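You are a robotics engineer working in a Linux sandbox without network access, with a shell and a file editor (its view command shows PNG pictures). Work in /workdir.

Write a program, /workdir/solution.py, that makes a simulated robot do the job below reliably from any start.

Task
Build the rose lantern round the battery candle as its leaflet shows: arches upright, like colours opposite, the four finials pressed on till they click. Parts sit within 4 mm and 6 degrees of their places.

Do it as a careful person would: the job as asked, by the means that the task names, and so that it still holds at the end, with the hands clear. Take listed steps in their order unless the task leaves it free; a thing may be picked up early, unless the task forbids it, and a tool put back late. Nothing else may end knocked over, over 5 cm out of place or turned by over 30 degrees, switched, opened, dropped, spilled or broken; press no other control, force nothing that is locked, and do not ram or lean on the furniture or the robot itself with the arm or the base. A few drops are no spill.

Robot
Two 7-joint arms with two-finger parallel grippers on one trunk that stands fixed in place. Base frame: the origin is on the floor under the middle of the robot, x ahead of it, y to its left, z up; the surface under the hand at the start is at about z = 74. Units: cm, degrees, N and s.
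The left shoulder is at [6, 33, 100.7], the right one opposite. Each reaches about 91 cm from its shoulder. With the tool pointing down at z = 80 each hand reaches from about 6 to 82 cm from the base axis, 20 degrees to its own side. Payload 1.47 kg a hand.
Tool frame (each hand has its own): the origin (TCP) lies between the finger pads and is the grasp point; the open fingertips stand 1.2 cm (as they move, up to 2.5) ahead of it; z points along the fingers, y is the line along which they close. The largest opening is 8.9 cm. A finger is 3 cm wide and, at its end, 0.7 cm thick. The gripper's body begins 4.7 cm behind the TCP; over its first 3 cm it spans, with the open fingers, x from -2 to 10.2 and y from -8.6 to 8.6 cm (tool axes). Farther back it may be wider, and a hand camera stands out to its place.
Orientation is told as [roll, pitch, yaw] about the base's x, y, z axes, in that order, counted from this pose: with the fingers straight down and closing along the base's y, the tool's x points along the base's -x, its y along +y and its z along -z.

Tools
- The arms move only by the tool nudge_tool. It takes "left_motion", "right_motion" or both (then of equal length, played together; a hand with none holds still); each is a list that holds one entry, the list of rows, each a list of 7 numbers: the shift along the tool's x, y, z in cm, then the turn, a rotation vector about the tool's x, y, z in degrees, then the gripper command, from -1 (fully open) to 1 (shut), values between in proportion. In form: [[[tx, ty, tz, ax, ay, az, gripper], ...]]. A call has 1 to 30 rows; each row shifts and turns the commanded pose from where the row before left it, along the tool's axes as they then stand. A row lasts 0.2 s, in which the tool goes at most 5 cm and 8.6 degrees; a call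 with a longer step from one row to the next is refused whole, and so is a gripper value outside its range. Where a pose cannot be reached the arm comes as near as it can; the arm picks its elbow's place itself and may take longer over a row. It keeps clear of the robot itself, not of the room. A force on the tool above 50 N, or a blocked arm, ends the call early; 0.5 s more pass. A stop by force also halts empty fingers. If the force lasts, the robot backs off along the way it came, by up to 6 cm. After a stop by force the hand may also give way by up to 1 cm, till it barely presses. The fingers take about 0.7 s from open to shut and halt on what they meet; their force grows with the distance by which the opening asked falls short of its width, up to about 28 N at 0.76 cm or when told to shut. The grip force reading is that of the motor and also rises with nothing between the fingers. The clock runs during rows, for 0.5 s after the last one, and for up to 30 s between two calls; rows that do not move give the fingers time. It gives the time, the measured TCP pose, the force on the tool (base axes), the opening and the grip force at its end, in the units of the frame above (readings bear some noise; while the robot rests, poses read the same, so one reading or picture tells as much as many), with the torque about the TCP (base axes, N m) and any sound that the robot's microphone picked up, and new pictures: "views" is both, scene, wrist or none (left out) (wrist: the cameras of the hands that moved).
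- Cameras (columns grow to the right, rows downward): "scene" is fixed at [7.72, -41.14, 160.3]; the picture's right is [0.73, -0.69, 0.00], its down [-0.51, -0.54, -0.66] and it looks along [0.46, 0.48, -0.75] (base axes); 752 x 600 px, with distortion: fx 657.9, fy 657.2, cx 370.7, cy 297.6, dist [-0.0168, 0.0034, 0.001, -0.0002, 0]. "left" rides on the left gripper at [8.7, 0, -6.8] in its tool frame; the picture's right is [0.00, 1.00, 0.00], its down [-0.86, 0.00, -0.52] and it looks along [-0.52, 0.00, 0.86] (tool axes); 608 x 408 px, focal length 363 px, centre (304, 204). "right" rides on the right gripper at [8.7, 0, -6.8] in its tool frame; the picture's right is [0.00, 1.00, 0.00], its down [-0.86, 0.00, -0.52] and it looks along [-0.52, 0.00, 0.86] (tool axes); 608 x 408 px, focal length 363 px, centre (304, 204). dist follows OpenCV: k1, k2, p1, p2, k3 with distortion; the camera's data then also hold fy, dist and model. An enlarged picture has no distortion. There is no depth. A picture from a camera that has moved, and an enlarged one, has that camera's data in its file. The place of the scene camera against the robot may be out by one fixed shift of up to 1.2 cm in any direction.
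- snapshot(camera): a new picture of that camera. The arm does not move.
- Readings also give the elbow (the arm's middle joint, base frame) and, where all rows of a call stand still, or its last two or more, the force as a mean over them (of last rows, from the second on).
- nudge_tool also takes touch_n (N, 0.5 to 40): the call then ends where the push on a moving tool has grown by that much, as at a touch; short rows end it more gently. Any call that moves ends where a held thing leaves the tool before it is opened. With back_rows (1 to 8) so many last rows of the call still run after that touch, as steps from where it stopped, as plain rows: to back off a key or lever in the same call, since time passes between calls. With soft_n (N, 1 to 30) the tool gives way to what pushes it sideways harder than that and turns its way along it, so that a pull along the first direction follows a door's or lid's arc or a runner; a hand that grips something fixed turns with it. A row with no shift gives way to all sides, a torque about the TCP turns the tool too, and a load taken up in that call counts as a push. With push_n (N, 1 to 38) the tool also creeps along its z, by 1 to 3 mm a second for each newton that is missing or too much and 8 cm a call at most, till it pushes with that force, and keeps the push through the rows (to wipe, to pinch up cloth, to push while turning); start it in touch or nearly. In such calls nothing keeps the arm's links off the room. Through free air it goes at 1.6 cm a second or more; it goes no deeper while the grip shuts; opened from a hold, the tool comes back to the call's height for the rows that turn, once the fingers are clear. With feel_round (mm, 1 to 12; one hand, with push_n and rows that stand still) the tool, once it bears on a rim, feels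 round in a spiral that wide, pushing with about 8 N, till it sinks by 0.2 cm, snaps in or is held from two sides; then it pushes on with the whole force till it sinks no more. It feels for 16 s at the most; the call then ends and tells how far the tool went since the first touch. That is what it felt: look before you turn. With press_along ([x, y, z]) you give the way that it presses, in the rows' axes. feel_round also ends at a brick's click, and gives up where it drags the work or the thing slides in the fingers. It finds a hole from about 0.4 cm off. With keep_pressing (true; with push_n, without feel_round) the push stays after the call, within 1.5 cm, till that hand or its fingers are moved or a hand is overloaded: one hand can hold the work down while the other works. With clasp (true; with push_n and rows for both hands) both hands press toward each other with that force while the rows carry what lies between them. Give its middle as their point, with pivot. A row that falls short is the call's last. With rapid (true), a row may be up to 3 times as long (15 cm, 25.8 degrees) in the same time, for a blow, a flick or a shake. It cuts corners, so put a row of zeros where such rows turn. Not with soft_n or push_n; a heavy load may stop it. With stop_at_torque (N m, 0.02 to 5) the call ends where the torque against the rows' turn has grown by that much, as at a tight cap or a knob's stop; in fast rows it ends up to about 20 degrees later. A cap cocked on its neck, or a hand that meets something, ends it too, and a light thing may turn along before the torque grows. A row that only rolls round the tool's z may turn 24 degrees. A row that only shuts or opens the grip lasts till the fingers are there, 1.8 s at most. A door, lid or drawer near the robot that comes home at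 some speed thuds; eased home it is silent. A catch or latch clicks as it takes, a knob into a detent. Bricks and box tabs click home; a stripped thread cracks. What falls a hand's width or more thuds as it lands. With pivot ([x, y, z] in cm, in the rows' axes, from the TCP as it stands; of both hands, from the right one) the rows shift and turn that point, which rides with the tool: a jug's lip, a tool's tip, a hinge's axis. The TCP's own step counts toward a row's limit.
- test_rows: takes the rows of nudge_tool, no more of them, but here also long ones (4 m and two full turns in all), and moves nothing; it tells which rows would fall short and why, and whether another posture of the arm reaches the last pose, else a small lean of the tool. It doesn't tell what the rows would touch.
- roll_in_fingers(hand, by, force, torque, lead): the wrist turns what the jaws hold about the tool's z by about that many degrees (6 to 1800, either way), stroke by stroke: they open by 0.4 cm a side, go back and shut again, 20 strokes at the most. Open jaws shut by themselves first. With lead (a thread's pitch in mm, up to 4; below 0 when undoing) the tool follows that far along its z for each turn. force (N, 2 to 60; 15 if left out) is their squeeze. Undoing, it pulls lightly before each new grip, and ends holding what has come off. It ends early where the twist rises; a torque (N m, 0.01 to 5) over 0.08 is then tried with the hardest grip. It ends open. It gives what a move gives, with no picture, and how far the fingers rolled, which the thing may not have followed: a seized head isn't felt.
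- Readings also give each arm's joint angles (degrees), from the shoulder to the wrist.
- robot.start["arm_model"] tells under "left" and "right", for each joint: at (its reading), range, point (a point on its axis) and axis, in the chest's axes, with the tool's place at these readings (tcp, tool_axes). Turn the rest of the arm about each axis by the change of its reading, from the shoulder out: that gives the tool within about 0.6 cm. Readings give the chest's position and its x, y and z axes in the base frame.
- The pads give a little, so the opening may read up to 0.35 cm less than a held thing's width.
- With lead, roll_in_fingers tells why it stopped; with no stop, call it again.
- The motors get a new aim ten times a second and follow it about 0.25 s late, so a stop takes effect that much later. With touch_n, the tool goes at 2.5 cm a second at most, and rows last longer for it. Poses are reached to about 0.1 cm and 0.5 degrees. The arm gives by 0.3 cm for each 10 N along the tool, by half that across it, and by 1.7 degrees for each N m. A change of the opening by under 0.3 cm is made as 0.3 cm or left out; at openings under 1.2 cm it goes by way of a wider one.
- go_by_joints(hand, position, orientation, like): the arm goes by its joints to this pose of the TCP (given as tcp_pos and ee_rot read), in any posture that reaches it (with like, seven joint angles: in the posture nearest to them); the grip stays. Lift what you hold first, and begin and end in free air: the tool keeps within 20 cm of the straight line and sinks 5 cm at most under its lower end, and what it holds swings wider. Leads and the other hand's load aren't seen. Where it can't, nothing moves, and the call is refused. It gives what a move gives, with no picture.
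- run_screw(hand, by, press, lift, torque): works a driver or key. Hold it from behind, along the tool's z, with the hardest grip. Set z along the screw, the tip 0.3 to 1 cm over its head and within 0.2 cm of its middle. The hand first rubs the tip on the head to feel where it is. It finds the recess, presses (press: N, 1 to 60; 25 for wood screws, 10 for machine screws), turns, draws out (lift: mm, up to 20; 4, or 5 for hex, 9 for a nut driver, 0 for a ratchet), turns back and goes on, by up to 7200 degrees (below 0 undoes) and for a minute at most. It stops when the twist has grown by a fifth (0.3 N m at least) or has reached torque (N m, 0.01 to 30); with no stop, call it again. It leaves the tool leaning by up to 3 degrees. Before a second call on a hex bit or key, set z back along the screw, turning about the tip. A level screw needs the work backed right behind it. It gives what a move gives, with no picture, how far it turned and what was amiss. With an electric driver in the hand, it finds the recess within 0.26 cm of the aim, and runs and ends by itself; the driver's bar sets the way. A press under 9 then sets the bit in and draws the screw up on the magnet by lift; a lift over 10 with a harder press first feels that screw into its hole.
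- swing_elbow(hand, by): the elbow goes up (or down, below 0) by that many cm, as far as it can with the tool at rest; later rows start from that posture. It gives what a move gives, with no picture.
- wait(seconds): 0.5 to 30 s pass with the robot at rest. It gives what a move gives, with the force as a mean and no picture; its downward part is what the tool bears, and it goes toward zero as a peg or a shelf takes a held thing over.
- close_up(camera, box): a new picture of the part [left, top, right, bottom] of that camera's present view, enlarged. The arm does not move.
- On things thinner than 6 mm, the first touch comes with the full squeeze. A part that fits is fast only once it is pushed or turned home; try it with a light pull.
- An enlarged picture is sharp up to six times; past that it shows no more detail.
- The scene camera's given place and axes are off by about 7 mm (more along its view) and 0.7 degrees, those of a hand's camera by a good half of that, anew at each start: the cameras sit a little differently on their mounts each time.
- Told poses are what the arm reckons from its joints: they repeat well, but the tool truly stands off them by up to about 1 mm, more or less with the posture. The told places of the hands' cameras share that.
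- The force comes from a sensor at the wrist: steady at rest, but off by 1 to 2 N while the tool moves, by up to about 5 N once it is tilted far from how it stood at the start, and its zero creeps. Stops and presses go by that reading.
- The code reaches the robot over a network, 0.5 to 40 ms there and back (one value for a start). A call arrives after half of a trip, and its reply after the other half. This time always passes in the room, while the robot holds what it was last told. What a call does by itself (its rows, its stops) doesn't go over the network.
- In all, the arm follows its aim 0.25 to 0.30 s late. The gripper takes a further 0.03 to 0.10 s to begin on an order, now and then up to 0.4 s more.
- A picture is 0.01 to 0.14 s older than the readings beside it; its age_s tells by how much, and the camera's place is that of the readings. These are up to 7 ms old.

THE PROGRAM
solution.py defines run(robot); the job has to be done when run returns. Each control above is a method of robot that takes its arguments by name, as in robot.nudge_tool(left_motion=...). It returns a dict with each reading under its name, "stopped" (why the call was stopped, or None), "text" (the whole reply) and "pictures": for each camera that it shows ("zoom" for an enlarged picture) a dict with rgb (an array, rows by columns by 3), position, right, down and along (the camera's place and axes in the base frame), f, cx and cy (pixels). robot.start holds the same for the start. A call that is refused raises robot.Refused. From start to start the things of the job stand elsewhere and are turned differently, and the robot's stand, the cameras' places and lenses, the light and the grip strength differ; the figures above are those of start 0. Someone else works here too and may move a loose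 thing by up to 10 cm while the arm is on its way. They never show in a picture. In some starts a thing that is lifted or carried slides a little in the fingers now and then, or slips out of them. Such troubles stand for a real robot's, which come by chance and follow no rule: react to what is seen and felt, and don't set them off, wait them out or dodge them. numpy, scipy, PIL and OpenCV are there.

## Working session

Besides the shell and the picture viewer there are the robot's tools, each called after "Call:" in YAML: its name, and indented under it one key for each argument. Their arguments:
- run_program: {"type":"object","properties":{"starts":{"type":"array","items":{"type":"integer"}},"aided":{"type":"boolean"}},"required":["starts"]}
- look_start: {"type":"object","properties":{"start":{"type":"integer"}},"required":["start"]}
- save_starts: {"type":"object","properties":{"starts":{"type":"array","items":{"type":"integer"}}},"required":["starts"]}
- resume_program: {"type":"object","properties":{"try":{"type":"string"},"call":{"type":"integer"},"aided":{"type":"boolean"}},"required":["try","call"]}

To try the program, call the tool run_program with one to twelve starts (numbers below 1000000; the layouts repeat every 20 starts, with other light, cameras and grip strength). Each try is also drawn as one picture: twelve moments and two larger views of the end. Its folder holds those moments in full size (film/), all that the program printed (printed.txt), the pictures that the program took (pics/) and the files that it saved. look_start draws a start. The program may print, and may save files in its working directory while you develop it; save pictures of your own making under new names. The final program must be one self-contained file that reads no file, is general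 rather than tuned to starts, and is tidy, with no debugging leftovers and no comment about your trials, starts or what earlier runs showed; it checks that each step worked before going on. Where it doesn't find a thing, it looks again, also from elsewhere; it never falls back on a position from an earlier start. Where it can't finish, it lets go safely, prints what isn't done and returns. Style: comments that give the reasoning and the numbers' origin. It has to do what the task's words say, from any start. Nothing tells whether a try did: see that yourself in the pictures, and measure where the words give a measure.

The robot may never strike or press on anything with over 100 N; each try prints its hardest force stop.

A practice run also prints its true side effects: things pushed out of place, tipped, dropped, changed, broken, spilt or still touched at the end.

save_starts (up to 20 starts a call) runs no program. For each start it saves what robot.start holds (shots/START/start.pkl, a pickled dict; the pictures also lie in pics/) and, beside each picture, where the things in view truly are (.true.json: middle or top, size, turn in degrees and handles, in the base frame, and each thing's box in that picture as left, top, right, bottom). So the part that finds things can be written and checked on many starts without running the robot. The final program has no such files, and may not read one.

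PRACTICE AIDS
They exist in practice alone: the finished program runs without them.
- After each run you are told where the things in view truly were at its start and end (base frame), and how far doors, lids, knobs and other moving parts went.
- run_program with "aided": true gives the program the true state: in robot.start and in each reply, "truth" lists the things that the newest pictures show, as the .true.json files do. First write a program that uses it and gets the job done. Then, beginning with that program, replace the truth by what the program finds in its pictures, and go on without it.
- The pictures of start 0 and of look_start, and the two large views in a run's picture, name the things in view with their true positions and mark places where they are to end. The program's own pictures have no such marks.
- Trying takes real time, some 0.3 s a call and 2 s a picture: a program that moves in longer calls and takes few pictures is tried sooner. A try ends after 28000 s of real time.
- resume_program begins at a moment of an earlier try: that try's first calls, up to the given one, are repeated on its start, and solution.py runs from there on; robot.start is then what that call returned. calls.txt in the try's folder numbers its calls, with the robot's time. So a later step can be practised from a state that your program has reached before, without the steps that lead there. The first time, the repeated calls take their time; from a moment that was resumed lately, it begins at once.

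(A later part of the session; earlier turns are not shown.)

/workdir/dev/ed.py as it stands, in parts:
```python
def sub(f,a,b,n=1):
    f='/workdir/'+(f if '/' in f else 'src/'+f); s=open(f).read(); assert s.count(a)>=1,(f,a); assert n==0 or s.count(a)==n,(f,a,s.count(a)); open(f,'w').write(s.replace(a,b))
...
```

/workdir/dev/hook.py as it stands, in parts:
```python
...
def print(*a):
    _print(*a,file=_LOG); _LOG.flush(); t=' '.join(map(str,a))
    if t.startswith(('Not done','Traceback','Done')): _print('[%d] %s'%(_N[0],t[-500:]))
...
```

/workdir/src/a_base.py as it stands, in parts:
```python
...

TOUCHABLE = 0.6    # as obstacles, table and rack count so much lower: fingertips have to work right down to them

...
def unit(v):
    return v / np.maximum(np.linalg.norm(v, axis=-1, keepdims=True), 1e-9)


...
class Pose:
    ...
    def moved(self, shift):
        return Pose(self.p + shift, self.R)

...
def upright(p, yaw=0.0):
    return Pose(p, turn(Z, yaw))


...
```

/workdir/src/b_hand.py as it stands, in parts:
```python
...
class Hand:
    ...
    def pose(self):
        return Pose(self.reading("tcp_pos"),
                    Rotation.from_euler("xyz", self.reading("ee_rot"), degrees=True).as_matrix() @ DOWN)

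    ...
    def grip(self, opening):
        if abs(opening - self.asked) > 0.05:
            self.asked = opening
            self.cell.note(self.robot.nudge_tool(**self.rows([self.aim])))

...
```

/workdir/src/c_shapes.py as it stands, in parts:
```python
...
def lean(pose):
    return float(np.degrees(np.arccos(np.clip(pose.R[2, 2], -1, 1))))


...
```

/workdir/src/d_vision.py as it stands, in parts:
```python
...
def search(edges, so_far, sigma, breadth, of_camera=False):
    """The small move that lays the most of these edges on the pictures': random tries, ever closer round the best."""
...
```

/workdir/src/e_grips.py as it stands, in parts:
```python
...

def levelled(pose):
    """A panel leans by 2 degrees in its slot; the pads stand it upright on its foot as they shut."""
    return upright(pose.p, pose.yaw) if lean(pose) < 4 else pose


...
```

```bash
cd /workdir && cat dev/hook.py dev/drop.py tmp/p.py dev/mk.py dev/sum.py; python dev/sum.py 032 14 | cut -c1-200
```

```text
# ======== DEV ONLY ========
import pickle as _pk, traceback as _tb, base64 as _b64, zlib as _zl, time as _time
import sys
_N=[0]; _SUM=[]; _LOG=open('log.txt','w'); _print=print
def print(*a):
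    _print(*a,file=_LOG); _LOG.flush(); t=' '.join(map(str,a))
    if t.startswith(('Not done','Traceback','Done')): _print('[%d] %s'%(_N[0],t[-500:]))
class _Rec:
    def __init__(s,r):
        s._r=r; s.start=dict(r.start); s.Refused=r.Refused
        if _STATE: s.start['arm_model']=_STATE['arm_model']; _N[0]=_STATE['call']
    def __getattr__(s,n):
        def f(**kw):
            _N[0]+=1
            try: o=getattr(s._r,n)(**kw)
            except s._r.Refused as e:
                print('   [%d] REFUSED'%_N[0],n,e); raise
            if o.get('truth'): _TRUTH[0]=o['truth']
            if n=='test_rows' and 'every row' not in o['text']: print('   [%d] test:'%_N[0],o['text'][:400].split('(',1)[-1][:90].replace('\n',' | '))
            extra={a:b for a,b in o.items() if not a.startswith(('left_','right_','chest','time_s','text','pictures','truth','stopped','every row','left joints','right joints'))}
            if n not in('test_rows','snapshot','close_up') and (o['stopped'] or extra): print("   [%d]"%_N[0],n,(o["stopped"] or "").replace("the force on the tool changed by as much as was asked; the commanded pose now lies on the row's line, as far along as the tool got","TOUCH"),extra or "")
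            return o
        return f
def trace(hand,goal):
    print('   [%d] at'%_N[0],(hand.pose.p-goal.p).round(2),'rot',np.degrees(to_rotvec(hand.pose.R@goal.R.T)).round(1),'F',hand.reading('ft_force'),'w',hand.opening)
_vi=View.__init__
def _vinit(s,*a):
    _vi(s,*a); s.n=_N[0]
View.__init__=_vinit
_fit=fit; _FITS=[]
def _pp(p): return (p.p.copy(),p.R.copy())
def fit(views,freedoms,others=(),**kw):
    parts=[p for f in freedoms for p in f.parts]; before={p:p.pose for p in parts}
    rec=dict(n=_N[0],kw=kw,views=[dict(n=v.n,side=v.hand.side,mount=v.hand.mount.copy(),balance=v.hand.balance,slack=v.slack.copy(),hands=[(_pp(p),h) for p,h in v.hands]) for v in views],
        free=[dict(parts=[(p.name,_pp(p.pose)) for p in f.parts],frame=_pp(f.frame),sigma=f.sigma) for f in freedoms],others=[(p.name,_pp(p.pose)) for p in others if p not in parts])
    out=_fit(views,freedoms,others,**kw)
    if not _QUIET[0] or kw.get('calibrate'):
        _FITS.append(rec)
        print('   [%d] fit'%_N[0],' | '.join('%s %s %s %s'%(f.parts[0].name,'/'.join('%d'%(100*out[p]) for p in f.parts),f.moved[:3].round(2),np.degrees(f.moved[3:]).round(1)) for f in freedoms))
    return out
_QUIET=[0]
def _wrap(cls,name,quiet=False,before=None,after=None):
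    f=getattr(cls,name)
    def g(s,*a,**k):
        if before: before(s,*a)
        _QUIET[0]+=quiet
        try: r=f(s,*a,**k)
        except Trouble as e:
            if not hasattr(e,'said'): e.said=1; print('   [%d] trouble in %s: %s'%(_N[0],name,e))
            raise
        finally: _QUIET[0]-=quiet
        if after: after(s,r,*a)
        return r
    setattr(cls,name,g)
def _ps(p): return '%s%s(%.1f,%.1f,%.1f|%s)'%(p.name.split()[0],'' if p.sure else '?',*p.middle,'%d'%p.pose.yaw if lean(p.pose)<4 else 'L%d h%d'%(lean(p.pose),heading(p.pose.R[:,2])))
def _save(s,*a):
    st=dict(call=_N[0],chest={k:s.robot.start[k] for k in('chest position','chest axes')},arm_model=s.robot.start['arm_model'],hands=[dict(aim=_pp(h.aim),asked=h.asked,mount=h.mount,balance=h.balance) for h in s.hands],scenery=[(_pp(p),h) for p,h in s.scenery],floors=[(_pp(p),h) for p,h in s.floors],rails=[(_pp(p),h) for p,h in s.rails],
      bare=(s.bare*255).astype(np.uint8),plinth=_pp(s.plinth.pose),rack_at=s.rack_at,loose=[(p.name,_pp(p.pose)) for p in s.loose],sure=[p.sure for p in s.loose],mounted=[(p.name,_pp(p.pose),_pp(t)) for p,t in s.mounted.items()])
    if not any(h.load for h in s.hands): _STATES[_N[0]]=_b64.b64encode(_zl.compress(_pk.dumps(st)))
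    print('== [%d] t=%s add %s'%(_N[0],s.reply.get('time_s'),NAMES[a[0]]))
_STATES={}
def _restore(s):
    st=_STATE; by={v:k for k,v in NAMES.items()}
    for h,d in zip(s.hands,st['hands']): h.aim=Pose(*d['aim']); h.asked=d['asked']; h.mount=d['mount']; h.balance=d['balance']; h.calibrated=True
    s.scenery=[(Pose(*p),h) for p,h in st['scenery']]; s.floors=[(Pose(*p),h) for p,h in st['floors']]; s.rails=[(Pose(*p),h) for p,h in st['rails']]; s.bare=st['bare']/np.float32(255)
    s.plinth=Part(PLINTH,Pose(*st['plinth'])); s.rack_at=st['rack_at']; s.loose=[Part(by[n],Pose(*p),u) for (n,p),u in zip(st['loose'],st.get('sure',[n!='finial' for n,_ in st['loose']]))]
    s.mounted={Part(by[n],Pose(*p)):Pose(*t) for n,p,t in st['mounted']}
_wrap(Cell,'find_loose',True)
_wrap(Builder,'survey',after=lambda s,r,*a:print('   [%d] found'%_N[0],_ps(s.plinth),' '.join(_ps(p) for p in s.loose)))
_wrap(Cell,'find_plinth',True)
_wrap(Cell,'calibrate',True,after=lambda s,r,h:print('   mount',h.side,h.mount[:3].round(2),np.degrees(h.mount[3:]).round(2),s.plinth.pose.p.round(2)))
_wrap(Builder,'add',before=_save)
_wrap(Handler,'pick',before=lambda s,h,p,pose,g:print('   pick',h.side,_ps(p),'tool yaw %d tilt %d'%((pose@g.pose).yaw,np.degrees(np.arcsin((pose@g.pose).R[2,0]))),[k+str(G[p.shape].index(g)) for k,G in (('S',STANDING_GRIPS),('R',RAISING_GRIPS),('C',CARRYING_GRIPS)) if g in G[p.shape]][0]))
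_wrap(Handler,'mount'); _wrap(Handler,'set_down'); _wrap(Builder,'fetch')
_wrap(Handler,'count_in',before=lambda s,p,seat:print('   mounted',p.name,((s.plinth.pose@seat).inverse()@p.pose).p.round(2),'lean %.1f'%lean(p.pose)))
_wrap(Handler,'drag',before=lambda s,p:print('   [%d] DRAG'%_N[0],_ps(p))); _wrap(Handler,'press_top',before=lambda s,p:print('   [%d] PRESSTOP'%_N[0],_ps(p)))
_TRUTH=[[]]
def _true(p):
    T=[t for t in _TRUTH[0] if all(w in t['name'] for w in p.name.split()) and 'centre' in t and 'rack' not in t['name']]
    if not T: return ''
    t=min(T,key=lambda t:np.linalg.norm(t['centre']-p.middle)); return 'true err %s tilt %s'%((p.middle-t['centre']).round(2),t.get('tilt'))
_wrap(Handler,'examine',after=lambda s,r,p:print('   [%d] examined'%_N[0],_ps(p),_true(p)))
_STRAYS=[]
_fs=Cell.find_stray
def _find_stray(s,views,shape,near=None,guesses=()):
    _STRAYS.append(dict(n=_N[0],shape=NAMES[shape],near=near,guesses=[_pp(g) for g in guesses],truth=_TRUTH[0],plinth=_pp(s.plinth.pose),mounted=[(p.name,_pp(t)) for p,t in s.mounted.items()],loose=[(p.name,_pp(p.pose)) for p in s.loose],scenery=[(_pp(p),h) for p,h in s.scenery],floors=[(_pp(p),h) for p,h in s.floors],
        views=[dict(n=v.n,side=v.hand.side,mount=v.hand.mount.copy(),balance=v.hand.balance,slack=v.slack.copy(),hands=[(_pp(p),h) for p,h in v.hands]) for v in views]))
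    _QUIET[0]+=1; _MER.clear()
    try: r=_fs(s,views,shape,near,guesses)
    finally: _QUIET[0]-=1
    print('   [%d] stray'%_N[0],NAMES[shape],r and _ps(r),' '.join('%d+%d'%(100*a,100*b) for a,b in _MER),r and _true(r) or ''); return r
Cell.find_stray=_find_stray
_MER=[]; _ver=Cell.verified; _mer=Evidence.merit
def _verified(s,*a): r=_ver(s,*a); _MER.append([r,None]); return r
def _merit(s,p):
    r=_mer(s,p)
    if _MER and _MER[-1][1] is None: _MER[-1][1]=r
    return r
Cell.verified=_verified; Evidence.merit=_merit
def _post(h,r,g,*a):
    q=np.degrees(h.arm.solve([g])[0][0]); d=h.reading('joint angles')
    if np.abs(q-d).max()>25: print('   [%d] posture'%_N[0],h.side,g.p.round(),d.round(),'plan',q.round())
_wrap(Hand,'travel',after=_post)
_FAILS=[]
_trv=Hand.travel
def _travel(h,goal):
    try: return _trv(h,goal)
    except Dropped: raise
    except Trouble as e:
        print('   noway',h.side,h.aim.p.round(1),'->',goal.p.round(1),'yaw %d tilt %d'%(goal.yaw,np.degrees(np.arcsin(goal.R[2,0]))),h.reading('joint angles').round(),np.degrees(h.arm.solve([goal])[0][0]).round())
        _FAILS.append(dict(n=_N[0],side=h.side,aim=_pp(h.aim),goal=_pp(goal),reply={k:v for k,v in h.cell.reply.items() if k!='pictures'},boxes=[(_pp(p),b) for p,b in h.cell.obstacles()],balls=h.balls(),start={k:v for k,v in h.robot.start.items() if k!='pictures'}))
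        raise
Hand.travel=_travel
_STATE=None
#STATE
_prep=Builder.survey
if _STATE: Builder.survey=lambda s,r: _prep(s,r) if r else _restore(s)
_run=run
def run(robot):
    np.set_printoptions(suppress=True,linewidth=200)
    t0=_time.process_time()
    try: _run(_Rec(robot))
    except Exception: print(_tb.format_exc())
    finally:
        print('cpu %.0f s'%(_time.process_time()-t0))
        with open('rec.pkl','wb') as f: _pk.dump(dict(fits=_FITS,states=_STATES,fails=_FAILS,strays=_STRAYS),f)

# forced drops
_RNG=np.random.default_rng(int(1e6*abs(np.sin(_SEED))) if '_SEED' in globals() else None); _P=globals().get('_P',dict.fromkeys(KIT,.3)); _CAP=[globals().get('_CAP',99)]
_trv2=Hand.travel
def _drop(h,poses,k):
    r=h.rows(poses[:k+4][:30])
    for row in r[h.side+'_motion'][0][k:]: row[6]=float(np.clip(1-2*(h.held.width+1.6)/FULL_OPEN,-1,1))
    part,h.load=h.load,None; h.asked=min(h.held.width+1.6,FULL_OPEN); _CAP[0]-=1
    h.cell.note(h.robot.nudge_tool(**r)); h.aim=h.pose; h.grip(0)
    print('   [%d] FORCED'%_N[0],part.name,(h.pose@h.hold).p.round(1)); raise Dropped('forced')
def _travel2(h,goal):
    if h.load and _CAP[0]>0 and _RNG.random()<_P.get(h.load.shape,0):
        chain=h.route(goal,4,[]) or h.route(goal,2,[])
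        P=[h.aim]+[p for p,_ in chain]; L=np.array([np.linalg.norm(a.p-b.p)+1 for a,b in zip(P,P[1:])])
        if len(L):
            i=_RNG.choice(len(L),p=L/L.sum())
            for p in P[1:i+1]: _trv2(h,p)
            poses=between(h.aim,P[i+1],2.5)
            if angle_of(h.aim.R.T@P[i+1].R)>60:
                q0,q1=h.joints,chain[i][1]; p,R=h.arm.forward(q0+np.linspace(0,1,9)[:,None]*(q1-q0))[:2]; W=[h.aim]+[Pose(*x) for x in zip(p,R)][1:]
                poses=[t for a,b in zip(W,W[1:]) for t in between(a,b,2.5)]
            k=int(_RNG.integers(len(poses))); m=max(k-20,0)
            if m: h.follow(poses[:m])
            _drop(h,poses[m:]+[poses[-1]]*3,k-m)
    return _trv2(h,goal)
Hand.travel=_travel2
_P={CANDLE:.25,POST:.35,RED:.35,GREEN:.35,CROWN:.3,FINIAL:.1}; _CAP=6
"""mk.py [final | RUN CALL]: builds solution.py"""
import sys,glob,pickle
s=''.join(open(f).read() for f in sorted(glob.glob('/workdir/src/[a-g]_*.py')))
if sys.argv[1:]!=['final']:
    h=open('/workdir/dev/hook.py').read()
    if len(sys.argv)>2 and sys.argv[1]!='-':
        st=pickle.load(open('/workdir/runs/%s/rec.pkl'%sys.argv[1],'rb'))['states'][int(sys.argv[2])]
        h=h.replace('#STATE','_STATE=_pk.loads(_zl.decompress(_b64.b64decode(%r)))'%st)
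    s+=h
    for a in sys.argv[3:]: s+=open(a).read()
open('/workdir/solution.py','w').write(s); compile(s,'s','exec')
"""sum.py RUNPREFIX: the noteworthy lines of each try"""
import sys,glob,re
for f in sorted(glob.glob('/workdir/runs/%s/log.txt'%sys.argv[1]) or glob.glob('/workdir/runs/%s*/log.txt'%sys.argv[1])):
    L=open(f).read().splitlines(); out=[]; cur=''
    for l in L:
        l=re.sub(r' +',' ',l.strip()).replace('[ ','[').replace(' ]',']')
        if l.startswith('=='): cur=l.split(' add ')[-1]
        if l.startswith('mounted'):
            m=re.search(r'\[(.*?)\] lean (\S+)',l); off=[abs(float(x)) for x in m[1].split()]
            if max(off)>.26 or float(m[2])>2.5: out.append(l)
        elif re.search(r'trouble|Not done|Error|noway|REFUSED|posture|DRAG|PRESSTOP|FORCED| stray ',l) or l.startswith('pick') and not re.search(r' S\d+$',l) and 'finial' not in l: out.append(l[:150].replace('trouble in ','!').replace(' panel',''))
    print(f.split('/')[-2],'mounted',sum(l.strip().startswith('mounted') for l in L),'snaps',sum("'snap'" in l for l in L),'lifts',sum(l.startswith('   pick') for l in L),L[-1] if L else '')
    for l in out[:int(sys.argv[2]) if len(sys.argv)>2 else 14]: print('    ',l)
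032_start0 mounted 14 snaps 4 lifts 32 cpu 436 s
     [52] !pick: the candle isn't where it was seen
     [132] FORCED post [56. -10.3 81.3]
     [132] !mount: forced
     [154] stray post post?(58.9,-10.3,74.6|L89 h-153) 81+62 3+-69 0+-78 66+49 true err [0.13 -0.02 -0.23] tilt 90
     [160] stray post post?(58.8,-10.4,74.8|L89 h-153) 88+62 66+46 0+0 63+41 true err [0.03 -0.1 -0.02] tilt 90
     pick left post(58.8,-10.4,74.8|L89 h-153) tool yaw -153 tilt 44 R3
     [280] FORCED green [62.1 6.6 92.6]
     [280] !mount: forced
     [299] stray green green?(66.5,9.5,76.1|L89 h6) 97+83 24+-15 24+-27 84+68 true err [0.11 -0.06 0.04] tilt 90
     [308] stray green green?(66.4,9.5,76.1|L89 h6) 97+80 0+0 0+0 85+66 true err [-0.02 -0.13 0.04] tilt 90
     pick left green(66.4,9.5,76.1|L89 h6) tool yaw -173 tilt 15 C7
     [333] stray green green?(34.1,9.4,74.2|L89 h-120) 97+80 0+0 0+0 85+66 true err [0.01 -0.1 0.05] tilt 90
     pick left green(34.1,9.4,74.2|L89 h-120) tool yaw -120 tilt 59 R0
     [368] FORCED green [63.2 11.6 87.5]
032_start1 mounted 5 snaps 0 lifts 19 cpu 501 s
     [135] FORCED post [43.7 35.3 97.4]
     [135] !mount: forced
     [155] stray post post?(35.1,32.7,76.8|L117 h-147) 56+38 64+44 55+42 60+31 true err [1.01 0.24 1.99] tilt 90
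     [165] stray post post?(34.1,32.5,74.7|L89 h-137) 86+75 60+60 36+21 51+53 true err [0.05 -0.03 -0.06] tilt 90
     pick left post(34.1,32.5,74.7|L89 h-137) tool yaw -137 tilt 0 C6
     [170] posture left [38. 35. 81.] [-28. -12. 26. 159. 9. 32. 31.] plan [-4. -11. 0. 159. -0. 32. 38.]
     [190] stray post post?(37.1,8.2,74.7|L89 h179) 89+58 66+29 89+58 66+31 true err [0.08 -0.07 -0.11] tilt 90
     pick right post(37.1,8.2,74.7|L89 h179) tool yaw -180 tilt 44 R2
     [223] FORCED red [49.9 21.9 83.2]
     [223] !mount: forced
     [244] stray red red?(50.2,21.8,79.2|-90) 76+17 11+-43 0+-59 62+9 true err [0.02 -0.07 -0.27] tilt 3
     [252] stray red red?(50.2,21.8,79.3|89) 91+36 0+0 0+0 67+23 true err [-0. -0.11 -0.19] tilt 3
     [260] !travel: the red slipped out of the fingers
     [280] stray red red?(52.9,21.8,80.3|L30 h0) 92+70 20+-15 17+-28 84+52 true err [0.05 -0.11 -0.02] tilt 31
032_start10 mounted 14 snaps 4 lifts 34 cpu 380 s
     [60] FORCED candle [70.8 -17.1 82.3]
     [60] !mount: forced
     [82] stray candle candle?(72.3,-22.7,76.2|-133) 84+46 47+-19 34+-25 54+17 true err [-0.21 -0.07 -0.11] tilt 0
     [88] stray candle candle?(72.4,-22.6,76.2|-251) 93+69 0+0 40+25 true err [-0.11 -0.03 -0.13] tilt 0
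     [88] DRAG candle(72.4,-22.6,76.2|-251)
     [102] stray candle candle?(72.2,-20.8,76.2|-258) 93+65 0+0 64+58 43+21 true err [-0.11 0.09 -0.12] tilt 0
     [102] DRAG candle(72.2,-20.8,76.2|-258)
     [116] stray candle candle?(71.9,-22.5,76.2|-25) 94+68 0+0 93+68 41+23 true err [-0.15 0.07 -0.12] tilt 0
     [126] FORCED candle [62.7 -2.2 83.3]
     [126] !mount: forced
     [147] stray candle candle?(70.0,-10.8,75.8|L8 h148) 72+47 26+-18 36+-30 47+15 true err [-0.24 -0.03 -0.11] tilt 0
     [153] stray candle candle?(70.1,-10.8,75.8|-13) 86+70 0+0 44+25 true err [-0.11 0.05 -0.13] tilt 0
     [244] FORCED post [54.8 -8. 90.5]
     [244] !mount: forced
032_start13 mounted 14 snaps 4 lifts 32 cpu 295 s
     [100] FORCED post [56.2 6. 90.1]
     [100] !mount: forced
     [121] stray post post?(65.5,1.6,74.9|L89 h-115) 73+75 72+69 56+54 67+54 true err [-0. -0.12 0.08] tilt 90
     [130] stray post post?(65.5,1.7,74.7|L89 h-114) 92+74 63+60 67+59 67+59 true err [-0.04 -0.04 -0.1] tilt 90
     pick left post(65.5,1.7,74.7|L89 h-114) tool yaw -114 tilt 44 R3
     [133] !travel: the left hand has no free way
     noway left [30. 54. 104.] -> [62.9 -3.7 81.2] yaw -114 tilt 44 [-41. -31. -0. 134. 0. 78. -1.] [51. 77. -15. 32. -27. 92. 114.]
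     pick right post(65.5,1.7,74.7|L89 h-114) tool yaw -114 tilt 44 R3
     [278] FORCED green [50.5 -2.6 90.6]
     [278] !mount: forced
     [299] stray green green?(48.9,-1.0,81.3|L5 h11) 75+32 77+26 78+-31 75+23 true err [-0.09 -0.08 -0.] tilt 5
     [306] stray green green?(48.9,-1.0,81.4|L5 h5) 89+43 85+36 73+21 85+37 true err [-0.05 -0.14 0.1] tilt 5
     [340] FORCED crown [62. -21.7 91.9]
     [340] !mount: forced
032_start14 mounted 14 snaps 4 lifts 24 cpu 214 s
     [122] FORCED post [59.5 -1.3 90.4]
     [122] !mount: forced
     [143] stray post post?(52.2,6.9,75.2|L90 h-63) 65+45 53+41 56+44 68+56 true err [0.15 -0.08 0.41] tilt 90
     [151] stray post post?(52.1,7.0,74.7|L90 h116) 88+78 58+62 0+0 64+63 true err [0.06 -0.04 -0.09] tilt 90
     pick left post(52.1,7.0,74.7|L90 h116) tool yaw -243 tilt 45 R2
     [421] FORCED finial [50.4 -12.9 86.5]
     [421] !mount: forced
     [456] FORCED finial [54.4 -12. 89.4]
     [456] !mount: forced
     [510] DRAG finial(72.6,-29.4,75.2|L89 h-129)
     [547] REFUSED go_by_joints it found no way there; nothing moved
     [548] REFUSED go_by_joints it found no way there; nothing moved
     [617] REFUSED go_by_joints it found no way there; nothing moved
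     [618] REFUSED go_by_joints it found no way there; nothing moved
032_start2 mounted 14 snaps 4 lifts 26 cpu 237 s
     [121] FORCED post [49.8 7. 89.2]
     [121] !mount: forced
     [152] FORCED post [54.9 7.1 88.9]
     [152] !mount: forced
     [172] stray post post?(54.3,6.3,81.4|L10 h-139) 75+67 64+61 74+65 61+63 true err [-0.03 -0.04 -0.02] tilt 10
     [182] stray post post?(54.2,6.3,81.2|L10 h-134) 87+72 88+72 71+64 72+68 true err [-0.1 -0.02 -0.18] tilt 10
     [215] FORCED post [45.5 -16.9 93.3]
     [215] !mount: forced
     [393] FORCED finial [40. -18.3 91.9]
     [393] !set_down: forced
     [535] DRAG finial(54.6,-40.1,75.2|L90 h-25)
     [591] FORCED finial [43.8 -10.9 93.4]
     [591] !mount: forced
032_start5 mounted 14 snaps 4 lifts 28 cpu 344 s
     [203] FORCED green [55.5 -2.5 90.6]
     [203] !mount: forced
     [224] stray green green?(57.3,-0.3,78.8|L12 h-177) 66+26 8+-42 27+-22 66+19 true err [0.01 -0.21 -0.12] tilt 12
     [234] stray green green?(57.3,-0.2,79.0|L12 h-177) 97+65 31+12 35+3 95+53 true err [0.02 -0.13 0.07] tilt 12
     pick left green(57.3,-0.2,79.0|L12 h-177) tool yaw -177 tilt -17 R0
     [241] !travel: the left hand has no free way
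     noway left [58.3 -0.1 89.5] -> [48.3 -3. 99.3] yaw -176 tilt -29 [27. 51. 3. 52. 8. 93. 31.] [30. 41. 4. 54. 16. 108. 39.]
     [241] !travel: the left hand has no free way
     noway left [58.3 -0.1 89.5] -> [44.7 -3.3 99.3] yaw 3 tilt -30 [27. 51. 3. 52. 8. 93. 31.] [51. -1. 0. 120. -34. 47. -105.]
     [241] !travel: the left hand has no free way
     noway left [58.3 -0.1 89.5] -> [53.7 -2.7 99.3] yaw 3 tilt -30 [27. 51. 3. 52. 8. 93. 31.] [46. 10. -4. 109. -30. 44. -115.]
     [241] !travel: the left hand has no free way
     noway left [58.3 -0.1 89.5] -> [48.3 -3. 97.3] yaw -176 tilt -29 [27. 51. 3. 52. 8. 93. 31.] [30. 41. 4. 59. 16. 105. 38.]
     [241] !travel: the left hand has no free way
032_start9 mounted 12 snaps 2 lifts 34 cpu 657 s
     [82] FORCED post [59.7 -12.5 87.9]
     [82] !mount: forced
     [102] stray post post?(61.5,-13.3,74.6|L89 h-96) 81+72 75+73 61+59 61+58 true err [0.07 -0.1 -0.2] tilt 90
     [108] stray post post?(61.4,-13.4,74.8|L89 h-96) 87+78 57+65 59+63 59+63 true err [-0.01 -0.16 -0.02] tilt 90
     [108] DRAG post(61.4,-13.4,74.8|L89 h-96)
     [122] stray post post?(57.9,-11.4,74.8|L89 h-96) 86+78 60+63 0+0 60+63 true err [-0.03 -0.05 -0.02] tilt 90
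     pick right post(57.9,-11.4,74.8|L89 h-96) tool yaw -96 tilt 44 R2
     [157] FORCED post [66.7 -26.5 81.2]
     [157] !mount: forced
     [177] stray post post?(63.7,-36.3,75.3|L96 h-57) 65+66 65+65 58+58 60+55 true err [0.22 -0.4 0.14] tilt 90
     [184] stray post post?(63.5,-36.0,75.2|L89 h-57) 82+73 62+72 63+62 63+62 true err [-0.02 -0.12 -0.03] tilt 90
     pick right post(63.5,-36.0,75.2|L89 h-57) tool yaw -237 tilt 0 C7
     [207] stray post post?(43.0,-0.1,74.8|L89 h-29) 85+77 63+62 59+62 62+62 true err [0.06 -0.1 -0.04] tilt 90
     pick right post(43.0,-0.1,74.8|L89 h-29) tool yaw -29 tilt 44 R2
```

```bash
cd /workdir && grep -n "pick .* red\|pick .* green" -A3 runs/032_start9/log.txt | cut -c1-170 | head -50; echo; for f in runs/03[0-2]*/log.txt runs/027*/log.txt; do grep -B1 "examined finial" $f | grep "fit finial" | awk '{print $4}'; done | sort -n | tr '\n' ' '
```

```text
120:   pick right red(60.3,12.0,79.4|89) tool yaw -90 tilt 0 S0
121-   [308] fit red panel 94 [ 0.08  0.07 -0.  ] [-4.1 -0.   0.4]
122-   [308] trouble in travel: the right hand has no free way
123-   noway right [60.  12.  88.1] -> [61.  11.9 88.3] yaw -89 tilt 0 [ 39.  58.   3.  44.  -2.  79. -49.] [ 38.  76.   1.  32.   1.  97. -52.]
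--
126:   pick right red(60.3,11.9,79.6|L4 h0) tool yaw -89 tilt 17 S2
127-   [312] fit red panel 48 [-0.23  0.05 -0.  ] [-0.7  0.  -0.1]
128-   [312] trouble in pick: the red panel isn't where it was seen
129-Looking again: the red panel isn't where it was seen.
--
132:   pick right red(60.4,12.0,79.4|-269) tool yaw -269 tilt 0 S0
133-   [338] fit red panel 94 [-0.08 -0.03 -0.  ] [ 4. -0.  0.]
134-   [338] trouble in travel: the right hand has no free way
135-   noway right [60.1 12.  88.2] -> [61.  11.9 88.3] yaw -269 tilt 0 [ 40.  58.  -1.  42.   1.  80. 130.] [ 38.  75.   1.  32.   1.  96. 129.]
--
139:   pick right red(60.3,12.0,79.4|89) tool yaw -90 tilt 18 S3
140-   [363] fit red panel 93 [0.04 0.08 0.  ] [-4.  -0.   0.3]
141-   [364] at [ 0.04 -0.02 -0.02] rot [ 0.1  0.1 -0.3] F [-0.5 -0.5 -0.4] w 1.84
142-   [365] at [ 0.03 -0.03 -0.02] rot [ 0.1  0.1 -0. ] F [-0.6 -0.4 -0.1] w 0.21
--
150:   pick right red(70.3,12.0,79.3|-269) tool yaw -89 tilt 40 S7
151-   [387] fit red panel 94 [ 0.16 -0.02 -0.  ] [-2.6  0.  -0.4]
152-   [388] at [0.03 0.04 0.01] rot [ 0. -0.  0.] F [-0.4 -0.3 -0.1] w 1.79
153-   [389] at [-0.    0.06 -0.01] rot [-0.   0.1 -0. ] F [-1.  -0.2 -0.3] w 0.21
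--
165:   pick right green(65.3,12.0,79.4|-269) tool yaw -89 tilt 18 S2
166-   [413] fit green panel 73 [0.02 0.08 0.  ] [-2.8 -0.  -0.1]
167-   [414] at [-0.04  0.03  0.02] rot [-0.   0.1 -0. ] F [-0.3  0.2 -0.3] w 1.79
168-   [415] at [ 0.01 -0.02  0.01] rot [-0.   0.1 -0. ] F [-0.7  0.  -0.1] w 0.21
--
176:   pick left green(75.3,12.0,79.4|-269) tool yaw -269 tilt 29 S5
177-   [440] fit green panel 81 [ 0.02 -0.   -0.  ] [ 2.8 -0.  -0.2]
178-   [441] at [-0.   -0.03 -0.05] rot [0.2 0.  0.1] F [ 0.1  0.5 -1.1] w 1.77
179-   [442] at [-0.   -0.02 -0.04] rot [-0.2 -0.3  0.2] F [-0.1  0.4 -1.2] w 0.21
--
188:   pick right green(68.6,12.4,76.2|L89 h-179) tool yaw -179 tilt 44 R1
189-   [477] posture right [62. 12. 81.] [ 42.  47.   1.  86. -72.  31. 102.] plan [ 66.  50. -30.  90. -39.  17.  86.]
190-   [478] fit green panel 93 [ 0.13  0.06 -0.  ] [ 0.  -0.3  0.1]
191-   [480] nudge_tool stopped in row 16 (right hand): TOUCH 

51 52 58 58 60 62 62 62 70 72 72 73 73 74 75 76 77 77 80 80 80 80 81 81 81 81 81 81 82 82 82 82 82 82 82 82 83 83 83 83 83 83 83 83 83 83 83 83 83 84 84 84 84 84 84 85 85 85 85 85 85 85 86 86 86 86 87 87 88 88 90 90 90 90 90 90 91 91 92 92 92 92 92 92 92 92 92 92 93 93 93 93 93 93 93 93 93 93 93 93 93 93 93 93 93 93 93 93 93 93 93 93 94 94 94 94 94 94 94 94 94 94 94 94 94 94 94 94 94 94 94 94 95 95 
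```

```bash
cd /workdir && grep -n "examined finial" -B1 runs/032_start*/log.txt | cut -c1-170 | sed 's/runs.032_start//; s/log.txt//' | grep -v '^--' | paste - - | awk '{$1=$1};1' | sed 's/\[[^]]*\] fit/fit/' | awk '{ if ($4<75) print }' | cut -c1-220; cat dev/rep.py | head -40
```

```text
13/-237- fit finial 70 [-0.04 0. -0. ] [ 0. -0. -4.3] 13/:238: [525] examined finial(55.0,-29.0,75.2|L89 h-124) true err [-0.03 -0.01 0.05] tilt 90
13/-270- fit finial 52 [-0.08 -0.07 -0. ] [ 0. -0. 1.6] 13/:271: [594] examined finial(54.0,-17.7,75.2|L89 h161) true err [-0.23 0.11 0.05] tilt 90
13/-317- fit finial 72 [-0.05 -0.01 -0. ] [ 0. 0. -5.] 13/:318: [697] examined finial(59.3,-31.3,75.2|L90 h155) true err [ 0.03 -0.06 0.05] tilt 90
13/-329- fit finial 74 [-0.05 0. -0. ] [0. 0. 1.2] 13/:330: [729] examined finial(59.4,-31.2,75.2|L90 h151) true err [0.04 0.02 0.05] tilt 90
9/-221- fit finial 72 [-0.05 0. 0. ] [ 0. -0. -4.9] 9/:222: [533] examined finial(63.3,-26.2,75.3|L89 h-124) true err [ 0. -0.14 0.05] tilt 90
9/-286- fit finial 60 [0.18 0.07 0. ] [0. 0. 0.] 9/:287: [682] examined finial(67.2,-42.1,75.7|0) true err [0.27 0.14 0.05] tilt 157
9/-295- fit finial 62 [ 0.18 0.07 -0. ] [0. 0. 0.] 9/:296: [710] examined finial(67.2,-42.1,75.6|0) true err [0.26 0.15 0.05] tilt 157
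9/-304- fit finial 51 [-0.1 0.02 -0. ] [-0. 0. 1.8] 9/:305: [739] examined finial(73.1,-40.8,75.2|L90 h-168) true err [-0.22 -0.16 0.05] tilt 90
9/-327- fit finial 62 [ 0.18 0.08 -0. ] [0. 0. 0.] 9/:328: [813] examined finial(67.2,-42.1,75.6|0) true err [0.27 0.13 0.05] tilt 157
9/-374- fit finial 58 [0.19 0.06 0. ] [ 0. 0. -0.] 9/:375: [929] examined finial(67.2,-42.1,75.7|0) true err [0.26 0.11 0.05] tilt 157
9/-383- fit finial 58 [0.18 0.07 0. ] [0. 0. 0.] 9/:384: [959] examined finial(67.1,-42.1,75.7|0) true err [0.23 0.11 0.05] tilt 157
9/-392- fit finial 62 [ 0.18 0.06 -0. ] [0. 0. 0.] 9/:393: [987] examined finial(67.2,-42.1,75.6|0) true err [0.26 0.1 0.05] tilt 157
"""rep.py RUN n [n...]: replays recorded fits with the present code and draws them -> tmp/a.png"""
from off import *
import pickle
BY={v:k for k,v in NAMES.items()}
def load(run):
    run=sorted(glob.glob('/workdir/runs/%s*'%run))[0]
    rec=pickle.load(open(run+'/rec.pkl','rb'))
    calls=[l.split() for l in open(run+'/calls.txt') if l[0].isdigit()]
    ns=[int(c[0]) for c in calls if c[3] in('snapshot','close_up')]
    files=sorted(f for f in glob.glob(run+'/pics/*.png') if not f.split('/')[-1].startswith('000_'))
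    files.sort(key=lambda f:int(f.split('/')[-1].split('_')[0]))
    rec['files']=dict(zip(ns[::-1],files[::-1])); return rec
def setup(rec,r):
    hands={}; views=[]
    for v in r['views']:
        h=hands.setdefault(v['side'],FH(v['side'])); h.mount=v['mount'].copy(); h.balance=v['balance']
        w=mkview(pic(rec['files'][v['n']]),h); w.hands=[(Pose(*p),s) for p,s in v['hands']]; w.slack=v['slack'].copy(); views.append(w)
    fr=[]
    for f in r['free']:
        F=Freedom([Part(BY[n],Pose(*p)) for n,p in f['parts']],[1,1,1],[1,1,1],Pose(*f['frame'])); F.sigma=f['sigma'].copy(); fr.append(F)
    return views,fr,[Part(BY[n],Pose(*p)) for n,p in r['others']]
def replay(rec,r,scale=1,say=True):
    views,fr,others=setup(rec,r); out=fit(views,fr,others,**r['kw'])
    if say: print('[%d]'%r['n'],' | '.join('%s %s %s %s'%(f.parts[0].name,'/'.join('%d'%(100*out[p]) for p in f.parts),f.moved[:3].round(2),np.degrees(f.moved[3:]).round(1)) for f in fr))
    return [draw(v,[p for p in out if isinstance(p,Part)],others,scale) for v in views]
if __name__=='__main__':
    np.set_printoptions(suppress=True)
    rec=load(sys.argv[1]); a=sys.argv[2:]; scale=1
    if a and a[0].startswith('x'): scale=float(a.pop(0)[1:])
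    ims=[im for r in rec['fits'] if str(r['n']) in a or not a for im in replay(rec,r,scale)]
    h,w=np.max([i.shape[:2] for i in ims],0); ims=[np.pad(i,((0,h-i.shape[0]),(0,w-i.shape[1]),(0,0))) for i in ims]
    sheet(ims,min(len(ims),2 if len(ims)<5 or scale>1 else 3))
```

```bash
cd /workdir && python - <<'E'
import glob,re,collections
D=collections.defaultdict(list)
for f in glob.glob('runs/0[23][0-9]_*/log.txt'):
    if int(f[5:8])<27: continue
    L=open(f).read().splitlines()
    for i,l in enumerate(L):
        if l.startswith('   pick'):
            at=[]
            for m in L[i+1:i+12]:
                if m.startswith('   pick') or 'trouble' in m and not at: break
                if '] at' in m: at.append(float(m.split(' w ')[-1]))
                if len(at)==2: break
            if len(at)==2:
                g=re.search(r"([SRC])(\d+)$",l)
                D[(re.match(r'\w+',l.split()[2])[0].replace('green','red'), g[1] if g else '?')].append(at[1])
for k,v in sorted(D.items()): print(k,len(v),sorted(collections.Counter(v).items()))
E
grep -n "== \[" runs/032_start9/log.txt | sed -n 18,30p; grep -n "== \[" runs/032_start1/log.txt | head -12
```

```text
('candle', '?') 1 [(3.72, 1)]
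('candle', 'C') 1 [(3.84, 1)]
('candle', 'S') 33 [(3.67, 9), (3.68, 5), (3.71, 1), (3.72, 12), (3.73, 5), (3.97, 1)]
('crown', 'S') 19 [(2.67, 4), (2.68, 5), (2.69, 5), (2.72, 5)]
('finial', '?') 24 [(1.64, 3), (1.65, 7), (1.66, 1), (1.67, 3), (1.68, 7), (1.69, 3)]
('finial', 'C') 33 [(1.63, 4), (1.64, 4), (1.65, 3), (1.67, 8), (1.68, 3), (2.43, 1), (2.44, 1), (2.48, 7), (2.49, 1), (2.52, 1)]
('finial', 'R') 35 [(1.63, 7), (1.64, 13), (1.65, 6), (1.67, 3), (1.68, 6)]
('finial', 'S') 42 [(1.63, 7), (1.64, 13), (1.65, 5), (1.67, 9), (1.68, 8)]
('post', '?') 16 [(1.58, 2), (1.59, 7), (1.6, 6), (1.61, 1)]
('post', 'C') 2 [(1.6, 1), (1.61, 1)]
('post', 'R') 10 [(1.6, 5), (1.61, 3), (1.63, 1), (1.64, 1)]
('post', 'S') 93 [(1.6, 73), (1.61, 20)]
('red', '?') 3 [(0.2, 2), (8.04, 1)]
('red', 'C') 12 [(8.03, 3), (8.04, 8), (8.07, 1)]
('red', 'R') 22 [(8.03, 9), (8.04, 12), (8.05, 1)]
('red', 'S') 64 [(0.19, 4), (0.2, 33), (0.21, 17), (0.71, 1), (0.76, 1), (0.8, 1), (0.84, 2), (0.92, 3), (1.07, 2)]
220:== [527] t=1113.5 add finial
233:== [563] t=1177.7 add finial
267:== [635] t=1323.4 add finial
285:== [680] t=1409.3 add finial
294:== [708] t=1471.5 add finial
303:== [736] t=1538.1 add finial
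312:== [763] t=1600.1 add finial
326:== [811] t=1704.1 add finial
335:== [839] t=1761.5 add finial
347:== [877] t=1846.4 add finial
373:== [925] t=1942.8 add finial
382:== [956] t=1994.2 add finial
391:== [985] t=2061.8 add finial
6:== [50] t=91.3 add candle
25:== [69] t=126.5 add post
38:== [89] t=164.8 add post
51:== [107] t=198.8 add post
62:== [125] t=232.2 add post
73:== [155] t=273.5 add post
95:== [212] t=417.4 add red panel
105:== [244] t=471.8 add red panel
118:== [280] t=557.9 add red panel
131:== [318] t=657.2 add red panel
143:== [355] t=757.0 add red panel
155:== [392] t=847.0 add red panel
```

```bash
cd /workdir && cat dev/ed.py && python - <<'E'
import sys; sys.path.insert(0,'dev')
from ed import *
sub('src/e_grips.py','''def levelled(pose):
    """A panel leans by 2 degrees in its slot; the pads stand it upright on its foot as they shut."""
    return upright(pose.p, pose.yaw) if lean(pose) < 4 else pose
''','''def tool_for(pose, grip):
    """The hand stays level for a part that only leans in its slot: each pad may push it 0.35 cm toward upright."""
    tool, level = pose @ grip.pose, upright(pose.p, pose.yaw) @ grip.pose
    off = tool.p - level.p
    return level.moved(unit(off) * max(np.linalg.norm(off) - 0.35, 0)) if lean(pose) < LEANING else tool
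''')
sub('src/a_base.py','''TOUCHABLE = 0.6''','''LEANING = 6        # a panel leans by up to 4 degrees in its slot; what leans by more than this is propped up
TOUCHABLE = 0.6''')
E
grep -n "levelled\|lean(" src/*.py dev/*.py | grep -v "^dev/m[0-9]" | cut -c1-190
```

```text
def sub(f,a,b,n=1):
    f='/workdir/'+(f if '/' in f else 'src/'+f); s=open(f).read(); assert s.count(a)>=1,(f,a); assert n==0 or s.count(a)==n,(f,a,s.count(a)); open(f,'w').write(s.replace(a,b))
def between(f,a,b,new):
    """replaces from the start of a up to (not including) b"""
    f='/workdir/'+(f if '/' in f else 'src/'+f); s=open(f).read(); assert s.count(a)==1,(a,s.count(a)); i=s.index(a); j=s.index(b,i+1) if b else len(s); open(f,'w').write(s[:i]+new+s[j:])
src/c_shapes.py:193:def lean(pose):
src/c_shapes.py:198:    return lean(pose) < 35
src/d_vision.py:114:        racked = part.shape in RACKED and lean(part.pose) < 6    # then its foot may be hidden in a slot
src/e_grips.py:82:    return level.moved(unit(off) * max(np.linalg.norm(off) - 0.35, 0)) if lean(pose) < LEANING else tool
src/f_cell.py:73:                    and (lean(off) if part.shape in ROUND else angle_of(off.R)) < 6:
src/f_cell.py:213:            found = [Part(shape, pose) for pose in poses if self.in_the_open(pose.p) and lean(pose) < 4]
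src/g_job.py:71:            before = levelled(part.pose) @ grip.pose
src/g_job.py:77:            tool = levelled(part.pose) @ grip.pose
src/g_job.py:308:            costs = np.array([effort(hand, [levelled(pose) @ grip.pose for pose in poses], grip.balls, 3.5, boxes)
src/g_job.py:364:        hand.shunned.append((levelled(self.origin) @ hand.held.pose, 0.7))
src/g_job.py:379:            grips = STANDING_GRIPS[shape] + RAISING_GRIPS[shape] * (shape in RACKED and lean(part.pose) > 6)
src/g_job.py:382:        if costs.min() > 7 and shape is not CROWN and lean(part.pose) > (35 if shape in ROUND else 6):
src/g_job.py:421:        odd = [part for part in own if shape is FINIAL or not part.sure or lean(part.pose) > 6]
dev/hook.py:57:def _ps(p): return '%s%s(%.1f,%.1f,%.1f|%s)'%(p.name.split()[0],'' if p.sure else '?',*p.middle,'%d'%p.pose.yaw if lean(p.pose)<4 else 'L%d h%d'%(lean(p.pose),heading(p.pose.R
dev/hook.py:77:_wrap(Handler,'count_in',before=lambda s,p,seat:print('   mounted',p.name,((s.plinth.pose@seat).inverse()@p.pose).p.round(2),'lean %.1f'%lean(p.pose)))
dev/st.py:41:        P(run,n,NAMES[shape],[(p.middle.round(1),round(lean(p.pose))) for p in job.loose if p.shape is shape and not p.sure],one(job,shape),flush=True)
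dev/stray.py:33:            print(run,r['n'],r['shape'],'wide' if r['near'] is None else 'close',p and '%s L%d h%d %s'%(p.middle.round(1),lean(p.pose),heading(p.pose.R[:,2]),tru(r,p)),' '.jo
```

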